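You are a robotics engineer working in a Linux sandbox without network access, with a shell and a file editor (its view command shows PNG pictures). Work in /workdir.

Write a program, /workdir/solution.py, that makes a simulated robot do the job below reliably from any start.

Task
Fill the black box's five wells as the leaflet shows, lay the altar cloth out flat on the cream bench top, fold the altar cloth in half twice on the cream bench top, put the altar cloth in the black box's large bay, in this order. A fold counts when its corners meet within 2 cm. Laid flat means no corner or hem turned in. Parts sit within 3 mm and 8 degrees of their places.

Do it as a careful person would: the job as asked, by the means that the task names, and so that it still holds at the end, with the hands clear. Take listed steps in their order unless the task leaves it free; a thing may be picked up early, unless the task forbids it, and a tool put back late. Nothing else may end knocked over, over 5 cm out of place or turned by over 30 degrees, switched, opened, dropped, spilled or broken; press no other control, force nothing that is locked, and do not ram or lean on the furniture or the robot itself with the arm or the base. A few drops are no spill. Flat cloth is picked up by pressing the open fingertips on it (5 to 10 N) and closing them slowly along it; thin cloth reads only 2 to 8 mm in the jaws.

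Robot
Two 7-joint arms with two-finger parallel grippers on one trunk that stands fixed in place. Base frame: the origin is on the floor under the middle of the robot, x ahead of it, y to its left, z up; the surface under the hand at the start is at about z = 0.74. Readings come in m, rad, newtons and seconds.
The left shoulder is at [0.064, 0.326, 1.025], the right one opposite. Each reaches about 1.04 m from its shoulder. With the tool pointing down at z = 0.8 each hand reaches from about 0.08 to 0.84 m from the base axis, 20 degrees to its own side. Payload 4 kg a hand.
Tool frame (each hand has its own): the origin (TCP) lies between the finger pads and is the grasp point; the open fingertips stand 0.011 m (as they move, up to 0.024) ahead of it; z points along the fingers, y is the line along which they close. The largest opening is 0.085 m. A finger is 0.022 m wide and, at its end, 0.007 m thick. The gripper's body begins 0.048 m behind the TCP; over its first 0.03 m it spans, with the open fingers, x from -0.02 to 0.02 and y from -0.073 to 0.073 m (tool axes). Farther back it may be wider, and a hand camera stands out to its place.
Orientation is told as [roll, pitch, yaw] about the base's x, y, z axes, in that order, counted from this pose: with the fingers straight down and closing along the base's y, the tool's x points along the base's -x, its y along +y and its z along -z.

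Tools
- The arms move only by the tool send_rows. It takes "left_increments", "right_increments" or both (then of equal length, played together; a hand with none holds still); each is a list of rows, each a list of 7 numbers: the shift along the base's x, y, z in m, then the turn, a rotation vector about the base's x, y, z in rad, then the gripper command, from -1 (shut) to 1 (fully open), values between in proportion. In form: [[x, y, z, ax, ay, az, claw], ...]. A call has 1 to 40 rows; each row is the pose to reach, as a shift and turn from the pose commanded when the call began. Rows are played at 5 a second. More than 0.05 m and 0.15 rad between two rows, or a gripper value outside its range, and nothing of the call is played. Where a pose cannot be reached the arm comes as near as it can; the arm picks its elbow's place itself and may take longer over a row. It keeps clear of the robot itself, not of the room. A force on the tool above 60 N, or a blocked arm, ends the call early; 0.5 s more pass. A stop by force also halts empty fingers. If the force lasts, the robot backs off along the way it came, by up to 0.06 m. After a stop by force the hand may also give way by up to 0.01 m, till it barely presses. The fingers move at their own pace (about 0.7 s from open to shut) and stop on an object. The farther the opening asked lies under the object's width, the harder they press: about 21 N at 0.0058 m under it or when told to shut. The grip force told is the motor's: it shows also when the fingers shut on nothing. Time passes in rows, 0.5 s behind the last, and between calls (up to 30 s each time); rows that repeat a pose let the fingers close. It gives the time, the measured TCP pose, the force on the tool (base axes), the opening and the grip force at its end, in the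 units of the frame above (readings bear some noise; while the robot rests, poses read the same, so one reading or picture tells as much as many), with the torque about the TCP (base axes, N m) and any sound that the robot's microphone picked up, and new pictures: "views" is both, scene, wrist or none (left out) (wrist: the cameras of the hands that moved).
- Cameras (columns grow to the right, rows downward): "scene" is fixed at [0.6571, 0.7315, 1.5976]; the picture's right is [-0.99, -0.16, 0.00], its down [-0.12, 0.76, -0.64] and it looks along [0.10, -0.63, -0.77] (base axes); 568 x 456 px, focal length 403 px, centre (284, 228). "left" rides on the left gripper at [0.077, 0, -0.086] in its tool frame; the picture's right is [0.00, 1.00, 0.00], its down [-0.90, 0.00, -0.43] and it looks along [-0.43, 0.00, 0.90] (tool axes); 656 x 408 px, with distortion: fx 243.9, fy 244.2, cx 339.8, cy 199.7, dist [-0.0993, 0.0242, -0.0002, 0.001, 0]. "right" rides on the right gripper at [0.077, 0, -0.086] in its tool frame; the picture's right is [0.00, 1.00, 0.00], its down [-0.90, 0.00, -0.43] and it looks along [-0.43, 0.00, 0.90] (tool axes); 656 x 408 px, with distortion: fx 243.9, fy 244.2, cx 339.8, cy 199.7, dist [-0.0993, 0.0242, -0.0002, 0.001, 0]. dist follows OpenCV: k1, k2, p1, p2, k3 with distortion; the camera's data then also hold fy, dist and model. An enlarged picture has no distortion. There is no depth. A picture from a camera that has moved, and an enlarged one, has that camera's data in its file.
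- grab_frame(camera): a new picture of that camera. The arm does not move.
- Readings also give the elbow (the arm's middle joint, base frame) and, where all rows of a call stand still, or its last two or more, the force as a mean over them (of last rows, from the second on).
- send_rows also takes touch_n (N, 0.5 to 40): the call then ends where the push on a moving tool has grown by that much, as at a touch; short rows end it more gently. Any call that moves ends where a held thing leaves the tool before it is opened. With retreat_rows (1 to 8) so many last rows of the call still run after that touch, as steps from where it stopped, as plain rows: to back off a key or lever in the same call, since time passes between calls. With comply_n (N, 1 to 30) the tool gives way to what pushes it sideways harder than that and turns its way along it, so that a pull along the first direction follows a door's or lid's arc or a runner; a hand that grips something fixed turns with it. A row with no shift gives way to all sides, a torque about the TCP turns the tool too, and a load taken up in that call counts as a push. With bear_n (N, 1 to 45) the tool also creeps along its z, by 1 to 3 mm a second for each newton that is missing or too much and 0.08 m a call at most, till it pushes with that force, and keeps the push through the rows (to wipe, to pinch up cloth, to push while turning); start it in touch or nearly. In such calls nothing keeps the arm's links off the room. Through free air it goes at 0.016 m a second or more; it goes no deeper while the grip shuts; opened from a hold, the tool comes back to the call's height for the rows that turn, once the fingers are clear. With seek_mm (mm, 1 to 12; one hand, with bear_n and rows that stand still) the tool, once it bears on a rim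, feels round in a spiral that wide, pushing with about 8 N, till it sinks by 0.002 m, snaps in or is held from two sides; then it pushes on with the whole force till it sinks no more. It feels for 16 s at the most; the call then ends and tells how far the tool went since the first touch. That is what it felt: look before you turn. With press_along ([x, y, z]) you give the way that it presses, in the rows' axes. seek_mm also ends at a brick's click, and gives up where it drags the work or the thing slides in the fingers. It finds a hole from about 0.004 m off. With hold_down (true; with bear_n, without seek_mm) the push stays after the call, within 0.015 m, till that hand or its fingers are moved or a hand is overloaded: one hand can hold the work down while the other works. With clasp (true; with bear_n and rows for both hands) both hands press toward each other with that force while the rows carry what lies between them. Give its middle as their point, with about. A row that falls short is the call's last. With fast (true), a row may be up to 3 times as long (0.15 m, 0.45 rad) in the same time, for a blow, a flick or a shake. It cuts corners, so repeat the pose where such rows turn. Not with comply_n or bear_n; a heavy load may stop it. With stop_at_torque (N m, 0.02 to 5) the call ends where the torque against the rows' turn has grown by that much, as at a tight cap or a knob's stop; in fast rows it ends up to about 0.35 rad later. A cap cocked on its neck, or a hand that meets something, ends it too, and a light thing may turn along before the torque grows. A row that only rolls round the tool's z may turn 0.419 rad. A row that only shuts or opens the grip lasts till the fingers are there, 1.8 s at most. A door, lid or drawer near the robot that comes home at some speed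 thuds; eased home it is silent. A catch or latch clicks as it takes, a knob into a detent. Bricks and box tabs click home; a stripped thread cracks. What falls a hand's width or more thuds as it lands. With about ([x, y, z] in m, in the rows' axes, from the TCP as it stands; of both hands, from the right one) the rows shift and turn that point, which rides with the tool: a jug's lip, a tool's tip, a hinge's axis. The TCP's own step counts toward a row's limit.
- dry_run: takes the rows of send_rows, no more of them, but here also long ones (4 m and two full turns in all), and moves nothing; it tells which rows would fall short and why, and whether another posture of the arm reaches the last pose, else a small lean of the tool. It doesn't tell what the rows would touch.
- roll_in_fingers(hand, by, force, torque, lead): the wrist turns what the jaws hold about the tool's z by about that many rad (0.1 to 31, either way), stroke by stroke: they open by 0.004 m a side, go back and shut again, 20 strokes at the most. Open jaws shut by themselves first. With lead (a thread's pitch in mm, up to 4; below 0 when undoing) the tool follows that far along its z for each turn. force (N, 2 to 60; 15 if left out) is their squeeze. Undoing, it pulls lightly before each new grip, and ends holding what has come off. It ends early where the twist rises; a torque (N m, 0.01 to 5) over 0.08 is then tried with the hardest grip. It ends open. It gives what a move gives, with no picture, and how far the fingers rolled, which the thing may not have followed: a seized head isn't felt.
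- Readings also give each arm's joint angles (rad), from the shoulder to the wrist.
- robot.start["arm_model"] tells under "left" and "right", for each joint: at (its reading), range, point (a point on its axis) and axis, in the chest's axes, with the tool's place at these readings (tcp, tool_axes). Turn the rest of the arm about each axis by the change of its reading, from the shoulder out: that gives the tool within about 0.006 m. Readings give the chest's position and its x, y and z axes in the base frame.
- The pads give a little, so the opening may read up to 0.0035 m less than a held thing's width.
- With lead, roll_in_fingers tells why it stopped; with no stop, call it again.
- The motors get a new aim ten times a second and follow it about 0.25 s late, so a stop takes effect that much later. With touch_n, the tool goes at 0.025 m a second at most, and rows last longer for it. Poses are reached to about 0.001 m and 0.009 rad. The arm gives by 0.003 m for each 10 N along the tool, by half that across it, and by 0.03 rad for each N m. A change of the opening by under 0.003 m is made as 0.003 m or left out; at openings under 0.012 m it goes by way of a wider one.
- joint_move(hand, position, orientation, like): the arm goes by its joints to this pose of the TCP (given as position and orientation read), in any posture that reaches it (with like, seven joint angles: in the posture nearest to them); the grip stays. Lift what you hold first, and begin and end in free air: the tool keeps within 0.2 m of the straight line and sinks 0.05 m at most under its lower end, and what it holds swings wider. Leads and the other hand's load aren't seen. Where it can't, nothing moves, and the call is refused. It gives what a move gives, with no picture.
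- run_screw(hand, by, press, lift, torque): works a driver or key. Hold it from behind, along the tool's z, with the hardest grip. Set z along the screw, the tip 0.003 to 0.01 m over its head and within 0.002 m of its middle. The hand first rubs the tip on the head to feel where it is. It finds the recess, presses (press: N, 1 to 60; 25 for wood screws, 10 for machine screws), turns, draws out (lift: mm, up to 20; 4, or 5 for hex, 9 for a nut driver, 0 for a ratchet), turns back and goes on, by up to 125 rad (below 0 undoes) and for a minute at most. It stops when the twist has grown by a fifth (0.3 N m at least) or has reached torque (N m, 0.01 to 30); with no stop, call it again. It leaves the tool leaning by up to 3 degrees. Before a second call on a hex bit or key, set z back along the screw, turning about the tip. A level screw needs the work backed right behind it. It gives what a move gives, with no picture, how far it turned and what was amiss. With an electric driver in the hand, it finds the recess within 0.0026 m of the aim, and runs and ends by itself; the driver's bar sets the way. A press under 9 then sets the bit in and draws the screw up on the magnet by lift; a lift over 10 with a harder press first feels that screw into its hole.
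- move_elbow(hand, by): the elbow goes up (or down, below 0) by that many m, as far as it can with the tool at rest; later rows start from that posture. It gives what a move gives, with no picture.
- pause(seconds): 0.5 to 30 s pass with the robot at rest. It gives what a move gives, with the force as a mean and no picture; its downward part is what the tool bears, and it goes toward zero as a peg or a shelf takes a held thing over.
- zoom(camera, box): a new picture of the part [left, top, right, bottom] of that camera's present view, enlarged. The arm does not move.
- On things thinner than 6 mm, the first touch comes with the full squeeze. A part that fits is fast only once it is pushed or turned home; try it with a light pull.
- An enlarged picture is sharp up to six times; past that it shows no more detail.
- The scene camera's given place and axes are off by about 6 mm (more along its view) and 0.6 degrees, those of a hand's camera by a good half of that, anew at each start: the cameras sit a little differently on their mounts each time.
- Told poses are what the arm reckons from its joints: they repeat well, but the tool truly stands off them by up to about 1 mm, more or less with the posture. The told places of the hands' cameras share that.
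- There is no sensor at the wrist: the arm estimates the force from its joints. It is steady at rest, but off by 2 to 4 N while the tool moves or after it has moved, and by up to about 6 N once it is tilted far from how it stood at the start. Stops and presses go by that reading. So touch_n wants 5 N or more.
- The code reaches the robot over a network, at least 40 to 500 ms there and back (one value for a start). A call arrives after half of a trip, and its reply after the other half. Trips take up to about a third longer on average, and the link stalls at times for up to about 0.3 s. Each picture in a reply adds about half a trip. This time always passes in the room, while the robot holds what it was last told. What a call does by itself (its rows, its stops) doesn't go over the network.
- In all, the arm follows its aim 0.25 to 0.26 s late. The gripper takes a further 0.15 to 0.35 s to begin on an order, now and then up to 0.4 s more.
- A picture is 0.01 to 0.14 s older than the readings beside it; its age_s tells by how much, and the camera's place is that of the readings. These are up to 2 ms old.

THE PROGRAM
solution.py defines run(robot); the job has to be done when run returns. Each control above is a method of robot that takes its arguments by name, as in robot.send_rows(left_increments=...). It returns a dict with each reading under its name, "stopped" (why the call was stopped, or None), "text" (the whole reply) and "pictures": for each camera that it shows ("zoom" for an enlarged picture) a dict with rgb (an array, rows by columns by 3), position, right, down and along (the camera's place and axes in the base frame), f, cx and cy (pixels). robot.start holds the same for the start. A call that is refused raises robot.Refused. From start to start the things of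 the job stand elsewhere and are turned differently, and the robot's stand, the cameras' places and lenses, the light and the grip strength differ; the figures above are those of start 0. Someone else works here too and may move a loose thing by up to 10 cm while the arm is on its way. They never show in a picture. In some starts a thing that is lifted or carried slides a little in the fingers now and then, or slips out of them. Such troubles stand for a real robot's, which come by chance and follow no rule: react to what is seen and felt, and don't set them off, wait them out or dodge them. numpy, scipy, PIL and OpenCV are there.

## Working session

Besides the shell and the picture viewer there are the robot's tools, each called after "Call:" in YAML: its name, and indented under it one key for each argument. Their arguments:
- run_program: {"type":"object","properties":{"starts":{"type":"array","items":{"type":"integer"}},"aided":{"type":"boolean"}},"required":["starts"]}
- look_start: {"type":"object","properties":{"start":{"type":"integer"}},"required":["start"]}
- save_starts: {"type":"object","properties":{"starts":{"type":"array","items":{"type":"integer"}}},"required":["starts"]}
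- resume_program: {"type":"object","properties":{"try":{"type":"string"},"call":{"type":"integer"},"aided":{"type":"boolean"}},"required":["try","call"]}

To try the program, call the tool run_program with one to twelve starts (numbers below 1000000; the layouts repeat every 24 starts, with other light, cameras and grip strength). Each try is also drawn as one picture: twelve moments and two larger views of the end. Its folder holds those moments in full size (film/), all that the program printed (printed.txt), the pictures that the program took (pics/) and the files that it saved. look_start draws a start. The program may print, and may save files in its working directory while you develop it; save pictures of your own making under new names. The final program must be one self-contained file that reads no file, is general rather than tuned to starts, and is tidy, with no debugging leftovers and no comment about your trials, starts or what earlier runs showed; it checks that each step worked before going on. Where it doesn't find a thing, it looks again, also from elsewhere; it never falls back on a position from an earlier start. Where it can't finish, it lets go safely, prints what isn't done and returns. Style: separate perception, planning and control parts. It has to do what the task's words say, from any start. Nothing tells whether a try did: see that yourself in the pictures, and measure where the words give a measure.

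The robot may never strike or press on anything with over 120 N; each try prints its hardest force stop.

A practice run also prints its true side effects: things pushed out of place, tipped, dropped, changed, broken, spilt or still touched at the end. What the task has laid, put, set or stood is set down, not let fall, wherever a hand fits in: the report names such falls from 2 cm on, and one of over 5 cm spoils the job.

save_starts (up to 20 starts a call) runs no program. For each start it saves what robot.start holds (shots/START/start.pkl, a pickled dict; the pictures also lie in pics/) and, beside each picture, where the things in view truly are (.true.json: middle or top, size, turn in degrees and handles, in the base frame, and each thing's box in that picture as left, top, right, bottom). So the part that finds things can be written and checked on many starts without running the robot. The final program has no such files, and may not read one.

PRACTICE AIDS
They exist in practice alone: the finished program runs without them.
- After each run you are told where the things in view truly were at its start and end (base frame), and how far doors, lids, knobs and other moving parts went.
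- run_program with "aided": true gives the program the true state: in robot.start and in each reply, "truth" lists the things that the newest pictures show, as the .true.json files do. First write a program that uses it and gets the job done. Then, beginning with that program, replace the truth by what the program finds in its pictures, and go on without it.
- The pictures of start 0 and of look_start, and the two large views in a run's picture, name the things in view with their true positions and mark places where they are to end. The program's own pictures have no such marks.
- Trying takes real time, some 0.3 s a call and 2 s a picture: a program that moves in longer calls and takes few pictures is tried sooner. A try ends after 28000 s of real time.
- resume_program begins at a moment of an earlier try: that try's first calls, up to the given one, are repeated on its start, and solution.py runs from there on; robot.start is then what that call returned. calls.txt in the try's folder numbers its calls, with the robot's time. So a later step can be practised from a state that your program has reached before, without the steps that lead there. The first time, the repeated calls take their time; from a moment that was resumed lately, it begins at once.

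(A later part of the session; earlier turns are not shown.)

```bash
cd /workdir; cat src/a_head.py src/e2_cloth.py src/b_reach.py src/c_control.py src/z_dev.py; cat dev/m13.py
```

```text
"""Altar kit: fill the five wells, lay the cloth flat, fold it twice and put it in the bay."""
import functools
import itertools
from dataclasses import dataclass

import cv2
import numpy as np
from scipy.optimize import least_squares
from scipy.spatial.transform import Rotation

PI = np.pi
UP = np.array([0.0, 0.0, 1.0])
HANDS = ("left", "right")
BENCH_Z = 0.74
FULL_OPEN = 0.085


class Failed(Exception):
    """A step cannot be finished."""


# ======================================================================================
# Geometry
# ======================================================================================

def turn(vector):
    return cv2.Rodrigues(np.array(vector, float))[0]


def heading(angle):
    return np.array([np.cos(angle), np.sin(angle), 0.0])


def bearing(vector):
    return float(np.arctan2(vector[1], vector[0]))


def wrap(angle, period=2 * PI):
    return (angle + period / 2) % period - period / 2


def unit(vector):
    return np.asarray(vector, float) / np.linalg.norm(vector)


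def at_height(point, z):
    return np.array([point[0], point[1], z])


def span(a, b):
    """Horizontal distance."""
    return float(np.hypot(a[0] - b[0], a[1] - b[1]))


@dataclass
class Frame:
    """A level frame: a point, and the bearing of its first axis."""
    origin: np.ndarray
    yaw: float

    def point(self, ahead, left, z):
        return at_height(self.origin + ahead * heading(self.yaw) + left * heading(self.yaw + PI / 2), z)

    def local(self, points):
        """(ahead, left) of these points."""
        return (np.asarray(points) - self.origin) @ np.column_stack([heading(self.yaw), heading(self.yaw + PI / 2)])

    def grid(self, aheads, lefts, z):
        return (at_height(self.origin, z) + np.asarray(aheads)[:, None, None] * heading(self.yaw)
                + np.asarray(lefts)[None, :, None] * heading(self.yaw + PI / 2))


TOOL_DOWN = np.diag([-1.0, 1.0, -1.0])


def tool(facing, lean=0.0, side=0.0):
    """Tool axes with the camera on the side `facing`. The fingers swing from straight down
    toward that side by `lean`, and then about the level facing axis toward its left by `side`."""
    return turn(UP * facing) @ turn([side, 0, 0]) @ turn([0, -lean, 0]) @ turn(UP * PI) @ TOOL_DOWN


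def swing_and_facing(axes):
    """Split tool axes into the least swing from straight down and the facing before it."""
    normal = np.array([axes[1, 2], -axes[0, 2], 0.0])
    size = np.linalg.norm(normal)
    swing = normal / size * np.arctan2(size, -axes[2, 2]) if size > 1e-9 else np.zeros(3)
    return swing, bearing(turn(-swing) @ axes[:, 0])



# ======================================================================================
# Perception: the cloth
# ======================================================================================

CLOTH_SIDE = 0.316
OUTLINE_STEP = 0.002


@dataclass
class Corner:
    """A pointed place of the cloth's outline, the bearing of its bisector, and how much it looks like a true corner."""
    point: np.ndarray
    inward: float
    merit: float


@dataclass
class Outline:
    """The cloth's outline in a picture, counter-clockwise in even steps, and which of its points are no hidden stretch."""
    view: View
    points: np.ndarray
    sure: np.ndarray

    @property
    def area(self):
        return cv2.contourArea(self.points[:, :2].astype(np.float32))

    @property
    def share(self):
        return self.area / CLOTH_SIDE ** 2

    @property
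    def middle(self):
        moments = cv2.moments(self.points[:, :2].astype(np.float32))
        return np.array([moments["m10"] / moments["m00"], moments["m01"] / moments["m00"], self.points[0, 2]])

    def chords(self, length):
        """From each point, the vectors to the points this far on and this far back."""
        count = round(length / OUTLINE_STEP)
        return np.roll(self.points, -count, 0) - self.points, np.roll(self.points, count, 0) - self.points

    def angles(self, length):
        on, back = self.chords(length)
        return (np.arctan2(back[:, 1], back[:, 0]) - np.arctan2(on[:, 1], on[:, 0])) % (2 * PI)

    def corners(self):
        """The pointed places, in their order round the outline."""
        fine, coarse, (on, back) = self.angles(0.01), self.angles(0.034), self.chords(0.034)
        sharpness, corners = fine + self.angles(0.02), []
        for index in np.flatnonzero((fine < 2.15) & (coarse < 2.2)):
            near = np.arange(index - 10, index + 11) % len(fine)
            if sharpness[index] == sharpness[near].min() and self.sure[near[4:-4]].mean() > 0.8:
                blunt, rounded = coarse[index] - PI / 2, fine[index] - min(coarse[index], PI / 2)
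                merit = 1 - max(0.8 * blunt, -0.3 * blunt) - 1.2 * max(rounded - 0.25, 0)
                corners.append(Corner(self.points[index], bearing(unit(on[index]) + unit(back[index])), merit))
        return [corner for corner in corners if corner.merit > 0]

    def tips(self, indices):
        """These places as corners, whatever their shape, in their order round the outline."""
        on, back = self.chords(0.06)
        return [Corner(self.points[index], bearing(unit(on[index]) + unit(back[index])), 1.0) for index in sorted(indices)]

    @property
    def farthest(self):
        spans = np.linalg.norm(self.points[:, None] - self.points, axis=-1)
        return np.unravel_index(spans.argmax(), spans.shape)

    def triangle(self):
        """The three corners of a cloth that lies doubled along its diagonal, or None."""
        first, second = self.points[list(self.farthest)]
        areas = np.abs(np.cross(self.points - first, second - first)[:, 2]) / 2
        fits = span(first, second) > 0.37 and self.area < 1.3 * areas.max()
        return self.tips([*self.farthest, areas.argmax()]) if fits else None

    def four_corners(self):
        """The four pointed places that are likeliest to be the corners of a mostly open cloth, or None."""
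        def merit(corners):
            points = np.array([corner.point for corner in corners])
            area = cv2.contourArea(points[:, :2].astype(np.float32)) / self.area
            return sum(corner.merit for corner in corners) + 3 * area if sides_of(points).max() < CLOTH_SIDE + 0.02 else 0

        best = max(itertools.combinations(self.corners(), 4), key=merit, default=None)
        return best if best and merit(best) > 3.8 else None

    def quad(self):
        """The corners of the four-sided figure that the outline is nearest to, counter-clockwise."""
        quad = np.c_[cv2.boxPoints(cv2.minAreaRect((self.points[:, :2] * 1000).astype(np.float32))) / 1000,
                     np.full(4, self.points[0, 2])]
        for reach in (0.03, 0.012):
            refined = []
            for before, corner, after in zip(np.roll(quad, 1, 0), quad, np.roll(quad, -1, 0)):
                normals, offsets = [], []
                for other in (before, after):
                    side = Frame(corner, bearing(other - corner))
                    along, off = side.local(self.points).T
                    used = self.sure & (along > 0.016) & (along < 0.085) & (np.abs(off) < reach)
                    slope, offset = np.polyfit(along[used], off[used], 1) if used.sum() > 12 else (0.0, 0.0)
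                    normals.append(heading(side.yaw + PI / 2 + np.arctan(slope))[:2])
                    offsets.append(normals[-1] @ side.point(0, offset, 0)[:2])
                refined.append(at_height(np.linalg.lstsq(np.array(normals), offsets, rcond=None)[0], corner[2]))
            quad = np.array(refined)
        return quad

    def departures(self, quad):
        """How far each point strays from the four-sided figure."""
        return np.abs(beyond(quad, self.points))

    def ledge(self, corner, other, length):
        """Where a lower layer stands out, it lies in the shade of the upper one. The plainest such step in shade
        along this length of the side from the corner toward the other: how far in it lies, and its depth."""
        side, insets = Frame(corner, bearing(other - corner)), np.arange(-0.003, 0.034, 0.0005)
        inward = np.sign(side.local(self.middle)[1])
        pixels = self.view.project(side.grid(np.arange(0.004, length, 0.001), inward * insets, corner[2]))
        plain = self.view.sample(cv2.erode(self.view.mask("purple").astype(np.float32), disc(1)), pixels) > 0.99
        light = np.log(self.view.sample(self.view.shade[2], pixels) + 0.01)
        steps = cv2.blur((light[:, 6:] - light[:, :-6]) * (plain[:, 6:] & plain[:, :-6]), (1, 13))
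        plainest = np.argsort(steps.max(1))[len(steps) // 2:]
        return float(np.median(insets[3 + steps.argmax(1)[plainest]])), float(np.median(steps.max(1)[plainest]))


def sides_of(quad):
    return np.linalg.norm(np.roll(quad, -1, 0) - quad, axis=1)


def beyond_sides(quad, points):
    """How far each point lies outside each side of the counter-clockwise figure; below 0 it lies inside."""
    normals = np.cross(np.roll(quad, -1, 0) - quad, UP) / sides_of(quad)[:, None]
    return ((points[:, None] - quad) * normals).sum(-1)


def beyond(quad, points):
    return beyond_sides(quad, points).max(1)


def moved(quad, middle, swing):
    return at_height(middle, quad[0, 2]) + (quad - quad.mean(0)) @ turn(swing * UP).T


def in_order_of(model, quad):
    """The same corners, beginning with the one that answers to the model's first."""
    return max((np.roll(quad, k, 0) for k in range(4)), key=lambda rolled: (rolled * (model - model.mean(0))).sum())


def find_cloth(view, z=BENCH_Z + 0.002):
    """The outline of the purple cloth with its gold print, as it lies at this height; or None."""
    purple = tidied(view.mask("purple"), 1, 0)
    pieces = blobs(purple, 300)
    if not pieces:
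        return None
    size = view.pixel_size(view.on_level(pieces[0].mean(0), z))
    hull = cv2.morphologyEx(purple.astype(np.uint8), cv2.MORPH_CLOSE, disc(0.02 / size)) > 0
    cloth = tidied(purple | (hull & view.mask("print", "dark")), 0, max(2, 0.004 / size))
    pixels = max(cv2.findContours(cloth.astype(np.uint8), cv2.RETR_EXTERNAL, cv2.CHAIN_APPROX_NONE)[0],
                 key=cv2.contourArea)[:, 0].astype(float)
    pixels = np.mean([np.roll(pixels, shift, 0) for shift in range(-1, 2)], 0)
    points = view.on_level(pixels, z)
    if cv2.contourArea(points[:, :2].astype(np.float32), oriented=True) < 0:
        points = points[::-1]
    lengths = np.r_[0, np.cumsum(np.linalg.norm(np.diff(points, axis=0), axis=1))]
    marks = np.arange(0, lengths[-1], OUTLINE_STEP)
    outline = Outline(view, np.column_stack([np.interp(marks, lengths, column) for column in points.T]), None)
    if not 0.005 < outline.area < 0.13:
        return None
    on, back = outline.chords(0.006)
    beside = view.project(outline.points + np.cross(on - back, UP) * max(0.4, 4 * size / 0.012))
    outline.sure = view.inside(beside) & (view.sample(view.mask("ground", "print").astype(np.float32), beside[None])[0] > 0.5)
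    return outline


def lies_flat(outline):
    """Whether the outline is the cloth's whole square, with no corner or hem turned in."""
    quad = outline.quad()
    tips = np.linalg.norm(outline.points[:, None] - quad, axis=-1).min(0)
    return (outline.share > 0.93 and sides_of(quad).min() > 0.95 * CLOTH_SIDE
            and tips.max() < 0.008 and outline.departures(quad).max() < 0.009 and outline.sure.mean() > 0.85)


def neat_quad(outline, model, open_corners, play):
    """The outline's corners in the model's order, if its layers meet at these corners and it is at most
    this much larger than the model; or None."""
    quad = in_order_of(model, outline.quad())
    excess = sides_of(quad) - sides_of(model)
    ledges = [[outline.ledge(quad[k], quad[k - by], length) for by in (1, 3)] for k in open_corners for length in (0.05, 0.11)]
    gaps = [np.hypot(*(inset * (depth > 0.09) for inset, depth in pair)) for pair in ledges]
    log("neat?", sides_of(quad), outline.departures(quad).max(), "gaps", np.array(gaps), quad[:, :2])  # DEV
    neat = -0.02 < excess.min() and excess.max() < play and outline.departures(quad).max() < 0.016 and max(gaps, default=0) < 0.022
    return quad if neat else None


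def fit_patch(outline, model, bench):
    """The model patch moved onto the outline, of which a part may droop over the bench's edge; None if they differ."""
    points = outline.points[outline.sure & (bench.local(outline.points)[:, 0] > 0.01)]
    if len(points) * OUTLINE_STEP < 0.6 * sides_of(model).sum():
        return None
    fit = least_squares(lambda move: beyond(moved(model, move, move[2]), points), [*outline.middle[:2], 0.0],
                        loss="soft_l1", f_scale=0.002)
    log("fit", fit.x, np.percentile(np.abs(fit.fun), [50, 90, 100]))  # DEV
    return moved(model, fit.x, fit.x[2]) if np.percentile(np.abs(fit.fun), 90) < 0.008 else None

# ======================================================================================
# Planning: reach
# ======================================================================================

SHOULDER = {"left": np.array([0.06, 0.33, 1.025]), "right": np.array([0.06, -0.33, 1.025])}
OUTWARD = {"left": 1.0, "right": -1.0}
WRIST_TO_TCP, UPPER_ARM, FOREARM = 0.3095, 0.42, 0.314
CAMERA_SEAT = np.array([0.077, 0.0, -0.086])
PLUMB_LEAN = 0.445  # the lean at which a hand's camera looks straight down


def nearer_hand(point):
    return min(HANDS, key=lambda hand: span(point, SHOULDER[hand]))


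def rest_pose(hand):
    return SHOULDER[hand] + [0.38, 0.1 * OUTWARD[hand], 0.0], tool(0.0, 0.2)


def wrist_offset(hand, at, axes):
    return at - WRIST_TO_TCP * axes[:, 2] - SHOULDER[hand]


def forearm_bearing(hand, at, axes):
    return bearing(wrist_offset(hand, at, axes) + 0.05 * heading(0.0)) - 0.25 * OUTWARD[hand]


def free_facing(hand, at, axes, facing):
    """The same facing, counted within the last joint's range."""
    middle = forearm_bearing(hand, at, axes)
    return middle + wrap(facing - middle)


def forearm_way(wrist):
    """The forearm's direction, elbow up, with the wrist at this offset from the shoulder."""
    length, level = np.linalg.norm(wrist), np.hypot(wrist[0], wrist[1])
    dip = np.arccos(np.clip((length ** 2 + FOREARM ** 2 - UPPER_ARM ** 2) / (2 * length * FOREARM), -1, 1))
    slope = np.arctan2(wrist[2], level) - dip
    return np.array([wrist[0] / level * np.cos(slope), wrist[1] / level * np.cos(slope), np.sin(slope)])


def spare_reach(hand, at, axes, most_twist=2.6):
    """The room in metres that the pose leaves to the arm's nearest limit; below 0 it is out of reach."""
    wrist = wrist_offset(hand, at, axes)
    length = np.linalg.norm(wrist)
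    if length > UPPER_ARM + FOREARM:
        return UPPER_ARM + FOREARM - 0.004 - length
    bend = np.arccos(np.clip(forearm_way(wrist) @ axes[:, 2], -1, 1))
    twist = abs(wrap(swing_and_facing(axes)[1] - forearm_bearing(hand, at, axes)))
    return min(UPPER_ARM + FOREARM - 0.004 - length, length - 0.255, 0.2 * (2.0 - bend), 0.2 * (most_twist - twist))


def easy_posture(hand, at):
    inward = -OUTWARD[hand] * bearing(at - SHOULDER[hand])
    return [inward - 0.4, 0.6, -0.6, 1.4, 0.3, 1.5, -0.4]


def viewpoint(hand, target, distance, facings, leans=(PLUMB_LEAN, 0.6, 0.75, 0.9, 1.05, 1.2), ahead=0.0):
    """The first pose in reach whose camera has the target at this distance, `ahead` rad above its axis."""
    for lean, facing in itertools.product(leans, facings):
        axes = tool(facing, lean)
        slant = lean - PLUMB_LEAN + ahead
        camera = target + distance * (np.cos(slant) * UP - np.sin(slant) * heading(facing))
        at = camera - axes @ CAMERA_SEAT
        if spare_reach(hand, at, axes) > 0.005:
            return at, axes
    return None


# ======================================================================================
# Control: the arms
# ======================================================================================


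@dataclass
class Step:
    """A waypoint of one hand. What is None stays as it is."""
    at: object = None
    axes: object = None
    opening: object = None
    rows: int = 1


class Arms:
    """Moves the hands through absolute poses and keeps the latest readings."""

    def __init__(self, robot):
        self.robot = robot
        self.reading = robot.start
        self.asked = {hand: FULL_OPEN if self.opening(hand) > 0.08 else 0.0 if self.opening(hand) < 0.01
                      else self.opening(hand) for hand in HANDS}

    def place(self, hand):
        return np.array(self.reading[hand + "_position"], float)

    def axes(self, hand):
        return Rotation.from_euler("xyz", self.reading[hand + "_orientation"]).as_matrix() @ TOOL_DOWN

    def opening(self, hand):
        return self.reading[hand + "_opening"]

    def force(self, hand):
        return np.array(self.reading[hand + "_contact_force"], float)

    def poses(self, paths, speed=0.048, spin=0.14):
        """One pose for each row and hand. The hands pass their waypoints together, and each
        wrist turns the way that stays clear of its last joint's end."""
        now, poses = {}, {hand: [] for hand in paths}
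        for hand in paths:
            swing, facing = swing_and_facing(self.axes(hand))
            now[hand] = np.r_[self.place(hand), swing, free_facing(hand, self.place(hand), self.axes(hand), facing),
                              self.asked[hand]]
        for steps in itertools.zip_longest(*paths.values(), fillvalue=Step()):
            goal, count = {}, 1
            for hand, step in zip(paths, steps):
                new = now[hand].copy()
                if step.at is not None:
                    new[:3] = step.at
                if step.axes is not None:
                    new[3:6], facing = swing_and_facing(step.axes)
                    new[6] = free_facing(hand, new[:3], step.axes, facing)
                if step.opening is not None:
                    new[7] = step.opening
                change = new - now[hand]
                angle = np.linalg.norm(change[3:6] + UP * change[6]) * (1 + 0.4 * np.linalg.norm(new[3:6]))
                count = max(count, step.rows, int(np.ceil(np.linalg.norm(change[:3]) / speed - 1e-6)),
                            int(np.ceil(angle / spin - 1e-6)))
                goal[hand] = new
            for hand in paths:
                for state in np.linspace(now[hand], goal[hand], count + 1)[1:]:
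                    poses[hand].append((state[:3], turn(state[3:6]) @ tool(state[6]), state[7]))
            now = goal
        return poses

    @staticmethod
    def _rows(poses, place, axes):
        return [[*map(float, at - place), *map(float, Rotation.from_matrix(to @ axes.T).as_rotvec()),
                 float(np.clip(2 * opening / FULL_OPEN - 1, -1, 1))] for at, to, opening in poses]

    def move(self, paths, speed=0.048, spin=0.14, **options):
        """Play the waypoints {hand: [Step]}. True if nothing stopped the call or fell short."""
        poses = self.poses(paths, speed, spin)
        base = {hand: (self.place(hand), self.axes(hand)) for hand in paths}
        total = len(next(iter(poses.values())))
        for first in range(0, total, 40):
            part = {hand: poses[hand][first:first + 40] for hand in paths}
            rows = {hand + "_increments": self._rows(part[hand], *base[hand]) for hand in paths}
            self.reading = self.robot.send_rows(**rows, **options)
            if self.reading["stopped"] or "out of reach" in self.reading["text"]:
                "changed by as much" in (self.reading["stopped"] or "") or log("stop", self.reading["stopped"], [l for l in self.reading["text"].split("\n") if "reach" in l])  # DEV
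                return False
            for hand in paths:
                base[hand], self.asked[hand] = part[hand][-1][:2], part[hand][-1][2]
        return True

    def could(self, paths):
        """Whether the robot reckons that it could play these waypoints, with its arms clear of each other."""
        poses = self.poses(paths)
        rows = {hand + "_increments": self._rows(poses[hand][:40], self.place(hand), self.axes(hand)) for hand in paths}
        return "fall short" not in self.robot.dry_run(**rows)["text"]

    def go(self, hand, *steps, **options):
        return self.move({hand: list(steps)}, **options)

    def travel(self, hand, at, axes, height, opening=None):
        """Go to the pose by way of this height, or higher where either end lies higher."""
        here, steps = self.place(hand), []
        if here[2] < height - 0.005:
            steps.append(Step(at_height(here, height)))
        steps.append(Step(at_height(at, max(at[2], height)), axes, opening))
        if at[2] < height:
            steps.append(Step(at))
        return self.go(hand, *steps)

    def settle(self, hand, at, axes):
        """Take out what is left between the measured pose and the wanted one."""
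        for _ in range(2):
            slant = np.linalg.norm(Rotation.from_matrix(axes @ self.axes(hand).T).as_rotvec())
            if np.linalg.norm(self.place(hand) - at) > 0.0004 or slant > 0.006:
                self.go(hand, Step(at, axes))

    def reset_posture(self, hand, at, axes):
        """Go by the joints into the elbow-up posture with the wrist mid-range."""
        angles = Rotation.from_matrix(axes @ TOOL_DOWN).as_euler("xyz")
        self.reading = self.robot.joint_move(hand=hand, position=list(map(float, at)),
                                             orientation=list(map(float, angles)), like=easy_posture(hand, at))

    def wait(self, seconds):
        self.reading = self.robot.pause(seconds=seconds)

import time as _time, pickle as _pickle
_T0=_time.time(); _ARMS=[None]; CAP=[1e9]; LOUD=[False]
def log(*a):
    t=_ARMS[0].reading['time_s'] if _ARMS[0] else 0
    if t>CAP[0]: CAP[0]=1e9; raise SystemExit
    line=' '.join(map(str,['[%5.1f]'%t,*[np.round(x,4).tolist() if isinstance(x,(np.ndarray,float)) else x for x in a]])).replace('np.float64','').replace('array','')
    open('log.txt','a').write(line+'\n')
    if LOUD[0]: print(line,flush=True)
def tr(A,name='altar cloth'):
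    return {t['name']:t for t in A.reading.get('truth',[])}.get(name)
def show(A,tag=''):
    t=tr(A)
    if not t: log(tag,'no cloth truth'); return
    c=np.array(t['own_corners']); g=[(i,j,np.linalg.norm(c[i]-c[j])) for i in range(4) for j in range(i+1,4)]
    log(tag,'open',t['lies_open'],'top',t['top_z'],' '.join('(%.0f %.0f %.0f)'%tuple(1000*(p-[0,0,0.74])) for p in c),' '.join('%.0f'%(1000*d) for i,j,d in g)); return c
def tell(A,part,pose=None,facing=0):
    t=tr(A,part.name)
    if not t: return ''
    if pose is None: return 'TRUE %s tilt %s yaw %s z %s'%(t['centre'],t.get('tilt'),t['yaw'],t['foot_top_z'])
    return 'TRUE d %s dz %.4f tilt %s'%(Frame(pose.foot,facing).local(np.array(t['centre'])).round(4).tolist(),t['foot_top_z'][0]-pose.foot[2],t.get('tilt'))
def boot(robot):
    r=robot.pause(seconds=0.5); g=lambda h:1.0 if r[h+'_opening']>0.08 else -1.0 if r[h+'_opening']<0.01 else r[h+'_opening']/0.0425-1
    robot.start=robot.send_rows(left_increments=[[0,0,0,0,0,0,g('left')]],right_increments=[[0,0,0,0,0,0,g('right')]],views='wrist')
    A=Arms(robot); _ARMS[0]=A; E=Eyes(robot,A); t=tr(A,'cream bench top'); yaw=wrap(np.radians(t['yaw']),PI)
    top=np.array(t.get('top',t.get('centre'))); return A,E,Frame(heading(yaw)*(top@heading(yaw)-0.36),yaw)
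DEBUG=False; STOP=0
def boot2(robot,lead=None):
    A,E,bench=boot(robot); W=Wells(A,E,bench); W.seated=set(PARTS); W.prepare()
    return A,E,W,Cloth(A,E,W)
MOUNTS={(0.701,-0.386):[-0.002, -0.005, -0.0021, -0.0074, 0.0006, 0.0051],(0.75,-0.252):[0.0022, 0.0006, 0.0022, 0.0016, -0.0012, -0.0021],(0.387,-0.71):[0.0012, 0.0003, 0.0062, 0.0046, -0.0007, 0.0026],(0.712,-0.288):[0.0014, -0.001, 0.0042, -0.0014, 0.0027, 0.0001],(0.767,-0.223):[0.0012, -0.007, -0.0011, 0.0017, -0.0012, -0.0046],(0.77,-0.38):[0.0026, -0.0038, -0.0004, 0.002, -0.0033, -0.0024],(0.735,-0.328):[0.0013, -0.0021, 0.0021, -0.0013, 0.0015, -0.0004],(0.76,-0.366):[-0.0001, -0.0035, -0.0022, -0.0052, 0.0018, 0.0039],(0.75,-0.336):[-0.001, 0.0022, 0.001, 0.0015, 0.0031, 0.002]}
def boot3(robot):
    A,E,bench=boot(robot); W=Wells(A,E,bench); W.seated=set(PARTS)
    T={t['name']:t for t in robot.grab_frame(camera='scene')['truth']}; bx=T['altar kit box']; by=np.radians(bx['yaw'])
    W.box=Frame(at_height(np.array(bx['centre'])-0.026*heading(by),0.745),by)
    E.mount['right']=np.array(MOUNTS[min(MOUNTS,key=lambda k:span(k,bx['centre']))])
    C=Cloth(A,E,W); C.place=np.array(T['altar cloth']['centre']); return A,E,W,C
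import sys,time; sys.path.insert(0,'dev'); from L import *
g=src('a_head','d_view','e_kit','e2_cloth','b_reach','f_plan_kit','f2_plan_cloth'); globals().update(g)
def world(s):
    T={}
    for f in glob.glob(f'shots/{s}/pics/*.true.json'):
        j=json.load(open(f))
        for t in (j if isinstance(j,list) else j['things']): T[t['name']]=t
    b=T['cream bench top']; yaw=wrap(np.radians(b['yaw']),PI); top=np.array(b.get('top',b.get('centre')))
    bench=Frame(heading(yaw)*(top@heading(yaw)-0.36),yaw)
    bx=T['altar kit box']; by=np.radians(bx['yaw']); box=Frame(at_height(np.array(bx['centre'])-0.026*heading(by),0.745),by)
    return bench,box,np.array(T['altar cloth']['own_corners'])
def fmt(bench,plan):
    hold,goal,route=plan
    return '%s turn %.0f goal %s way %.0f'%({h[0]:(bench.local(p.point).round(2).tolist(),round(np.degrees(wrap(p.facing-bench.yaw))),round(p.lean,2)) for h,p in hold.pinches.items()},np.degrees(wrap(goal.yaw-hold.line.yaw)),bench.local(goal.origin).round(2).tolist(),np.degrees(wrap(goal.yaw-bench.yaw)))
if __name__=='__main__':
  for s in map(int,sys.argv[1:]):
    bench,box,c=world(s); L=Layout(bench,box,'right'); print('== start',s)
    C=[Corner(c[0],bench.yaw-1.0,1),Corner(c[1],bench.yaw+0.6,1),Corner(c[2]+0.15*heading(bench.yaw-1.9),bench.yaw+1.1,1)]
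    for i in (0,1):
        t=time.process_time(); r=L.spread(C[i],C[i+1]); print('pair',i,bool(r),'%.1f s'%(time.process_time()-t))
        if not r: continue
        hold=L.squared(r[1],r[0],TAUT_SPAN); goal,route=L.lay_flat(hold); print('  spread',fmt(bench,(hold,goal,route)))
        p=L.first_fold(footprint(goal,SPREAD),TIGHT); print('  fold1',fmt(bench,p))
        p=L.second_fold(footprint(p[1],FIRST_FOLD),TIGHT); print('  fold2',fmt(bench,p))
        p=L.stow(footprint(p[1],SECOND_FOLD),TIGHT); print('  stow',fmt(bench,p))
```

Call:
resume_program:
  try: "088_start3"
  call: 97
  aided: true

```text
start 3: the program ran to its end; ended at 243 s after 31 calls; force stops 0; side effects: none; picture: runs/092_start3/film.png
truly, at the start (base frame, m): altar kit box middle [0.769, -0.378, 0.757], turned -93.0 degrees; votive candle middle [0.592, -0.322, 0.769], turned -90.0 degrees; moon oil bottle middle [0.654, -0.118, 0.779], turned -130.0 degrees; rose salt jar middle [0.582, -0.438, 0.771], turned -107.0 degrees; jade point middle [0.616, -0.261, 0.776], turned -88.0 degrees; incense tube middle [0.617, -0.381, 0.772], turned -115.0 degrees; altar cloth middle [0.727, 0.349, 0.761], its own corners [[0.628, 0.423, 0.742], [0.646, 0.276, 0.741], [0.698, 0.228, 0.741], [0.849, 0.38, 0.741]], 33% lying open; cream bench top top [0.9, 0.05, 0.74], turned -180.0 degrees; black box's large bay top [0.77, -0.352, 0.744], turned 177.0 degrees
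truly, at the end (base frame, m): altar kit box middle [0.769, -0.377, 0.757], turned -93.0 degrees; votive candle middle [0.844, -0.487, 0.781], turned -90.0 degrees; moon oil bottle middle [0.802, -0.484, 0.791], turned -127.0 degrees; rose salt jar middle [0.761, -0.482, 0.783], turned -105.0 degrees; jade point middle [0.72, -0.48, 0.788], turned -63.0 degrees; incense tube middle [0.681, -0.477, 0.784], turned -115.0 degrees; altar cloth middle [0.754, 0.122, 0.743], its own corners [[0.771, 0.279, 0.744], [0.766, -0.032, 0.744], [0.829, -0.034, 0.741], [0.827, 0.274, 0.741]], 47% lying open; cream bench top top [0.9, 0.05, 0.74], turned -180.0 degrees; black box's large bay top [0.77, -0.351, 0.744], turned 177.0 degrees
[188.3] survey open 1.0 top 0.748 (554 315 1) (574 1 1) (884 14 1) (869 321 1) 315 447 315 310 435 307
[188.3] flat? True 0.97 dep 0.006 (867 319 m0.9) (556 312 m1.0) (576 0 m0.8) (885 17 m0.8)
[188.3] carry first_fold None [[0.0165, 0.3104], [0.0316, -0.0008], [0.3486, 0.0138], [0.3277, 0.3204]]
[199.9] slid left [-0.0, 0.0005, -0.0082] [-0.5, 0.3, 4.5]
[201.0] slid open 0.97 top 0.748 (523 284 -16) (526 -29 -16) (829 -31 1) (826 274 1) 313 439 304 303 427 305
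[204.4] survey open 0.97 top 0.748 (523 284 -16) (526 -29 -16) (829 -31 1) (826 274 1) 313 439 304 303 427 305
[204.4] flat still? False 0.9335 0.0082 1.0 [[0.5231, 0.2802], [0.5185, -0.0322], [0.8321, -0.0319], [0.8243, 0.274]]
[204.4] carry first_fold ['left', 'right'] [[-0.0169, 0.2802], [-0.0215, -0.0322], [0.2921, -0.0319], [0.2843, 0.274]]
[216.1] flap [('left', 0.002, ([ 0.3, -0.8,  3.6])), ('right', 0.002, ([5.4, 0.5, 4.9]))]
[216.1]  open 0.98 top 0.761 (510 277 13) (516 -26 21) (825 -35 1) (825 274 1) 303 444 315 310 431 309
[219.4] lifted True open 0.56 top 0.901 (655 275 161) (665 -28 155) (825 -35 1) (825 274 1) 303 388 233 222 375 309
[222.8] laid True open 0.47 top 0.78 (789 274 38) (790 -28 40) (829 -34 1) (827 274 1) 302 313 53 55 307 308
[227.6] stop None ['left hand out of reach, approached as far as the arm can: row 14 (row 14: joint 4 at its end (1 is at the shoulder); short by 0.012 m and 0.0 rad)', 'right hand out of reach, approached as far as the arm can: row 14 (row 14: joint 4 at its end (1 is at the shoulder); short by 0.023 m and 0.0 rad)']
[238.3] left open 0.47 top 0.76 (771 279 4) (766 -32 4) (829 -34 1) (827 274 1) 311 318 56 63 312 308
[242.5] survey open 0.47 top 0.76 (771 279 4) (766 -32 4) (829 -34 1) (827 274 1) 311 318 56 63 312 308
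[242.5] neat? [0.3219, 0.1448, 0.311, 0.1377] 0.0056 gaps [0.0, 0.0, 0.0, 0.0] [[0.6886, 0.2832], [0.688, -0.0387], [0.8327, -0.033], [0.8262, 0.278]]
[242.5] beyond [0.0011, 0.004]
```

```bash
cd /workdir; ls runs/092_start3/pics | tail -30; cat dev/grid.py; tail -35 runs/092_start3/calls.txt | cut -c1-150
```

```text
125_left.json
125_left.png
125_right.json
125_right.png
126_scene.json
126_scene.png
128_right.json
128_right.png
129_zoom.json
129_zoom.png
137_right.json
137_right.png
138_zoom.json
138_zoom.png
142_left.json
142_left.png
143_right.json
143_right.png
147_left.json
147_left.png
148_right.json
148_right.png
150_left.json
150_left.png
151_right.json
151_right.png
158_right.json
158_right.png
159_zoom.json
159_zoom.png
import sys,cv2,glob,numpy as np,os
# grid.py cols width pattern...   (patterns relative to runs/)
cols=int(sys.argv[1]); W=int(sys.argv[2]); fs=[]
for p in sys.argv[3:]: fs+=sorted(glob.glob('/workdir/runs/'+p+'.png'))
ims=[]
for f in fs:
    im=cv2.imread(f); k=W/im.shape[1]; im=cv2.resize(im,(W,int(im.shape[0]*k)),interpolation=cv2.INTER_AREA if k<1 else cv2.INTER_CUBIC)
    cv2.putText(im,f.split('/')[3].split('start')[-1]+' '+os.path.basename(f)[:-4],(3,14),0,0.45,(0,0,255),1); ims.append(im)
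H=max(i.shape[0] for i in ims); out=np.zeros(((len(ims)+cols-1)//cols*H,cols*W,3),np.uint8)
for k,i in enumerate(ims): out[k//cols*H:k//cols*H+i.shape[0],k%cols*W:k%cols*W+W]=i
cv2.imwrite('/workdir/tmp/a.png',out); print(len(fs),out.shape)
94 175.7 s grab_frame
95 176.0 s zoom
96 180.9 s send_rows
97 181.1 s grab_frame
98 182.3 s pause
99 184.0 s send_rows
100 184.3 s grab_frame
101 188.3 s send_rows
102 188.5 s grab_frame
103 188.9 s zoom
104 194.7 s send_rows
105 195.8 s send_rows
106 197.8 s send_rows
107 199.9 s send_rows
108 201.0 s send_rows
109 204.4 s send_rows
110 204.7 s grab_frame
111 205.0 s zoom
112 210.6 s send_rows
113 213.3 s send_rows
114 213.5 s grab_frame
115 213.7 s grab_frame
116 216.1 s send_rows
117 219.4 s send_rows
118 219.6 s grab_frame
119 219.9 s grab_frame
120 222.8 s send_rows
121 222.9 s grab_frame
122 223.2 s grab_frame
123 227.6 s send_rows
124 233.0 s joint_move
125 238.3 s joint_move
126 242.5 s send_rows
127 242.7 s grab_frame
128 243.0 s zoom
```

View /workdir/runs/092_start3/film.png

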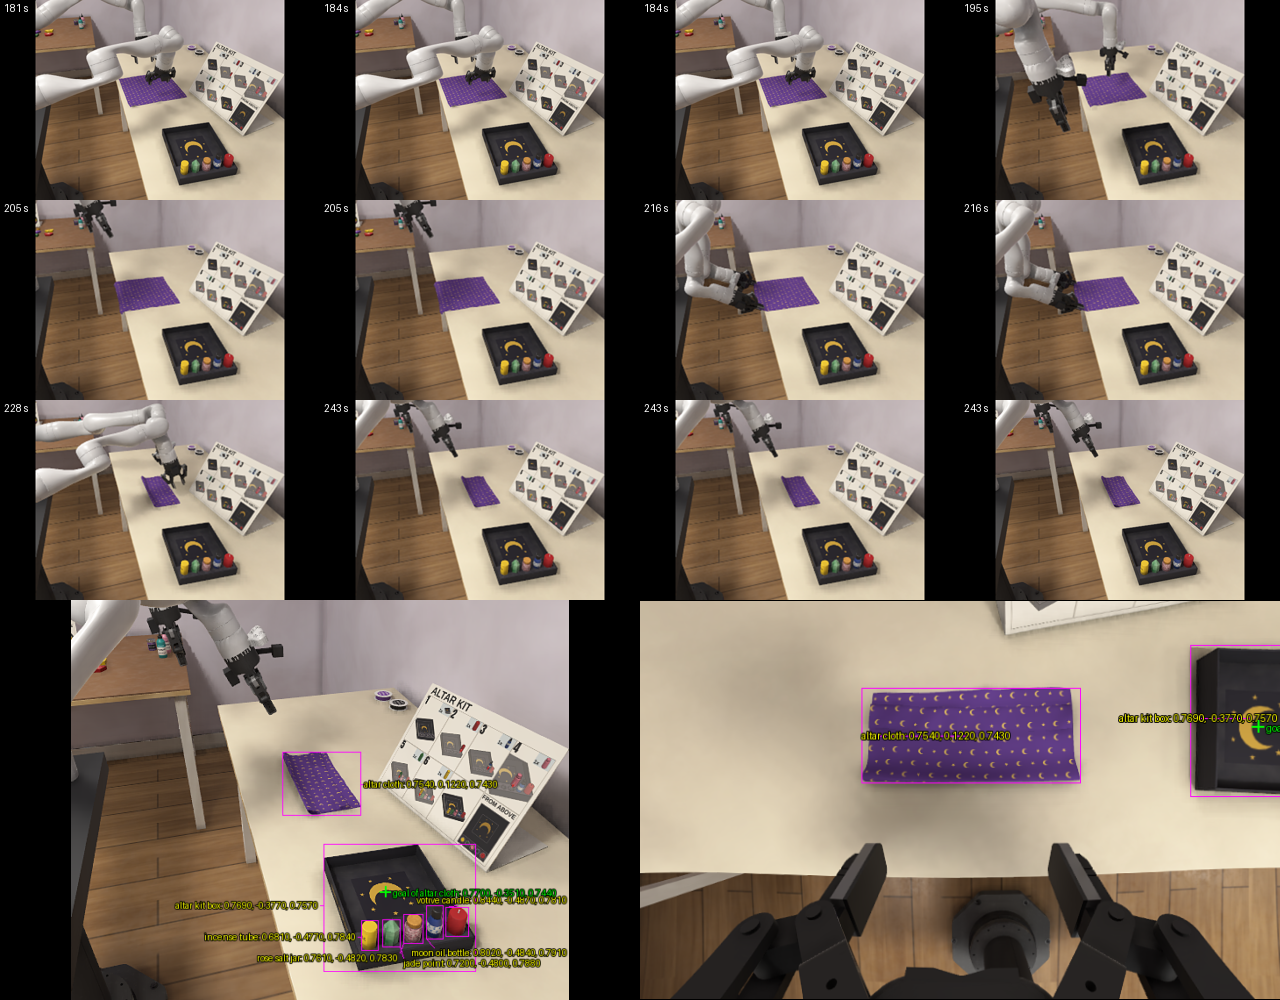

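```bash
cd /workdir; python3 dev/grid.py 2 656 '092_start3/pics/14[2378]*' '092_start3/pics/15[019]*'
```

```text
7 (1648, 1312, 3)
```

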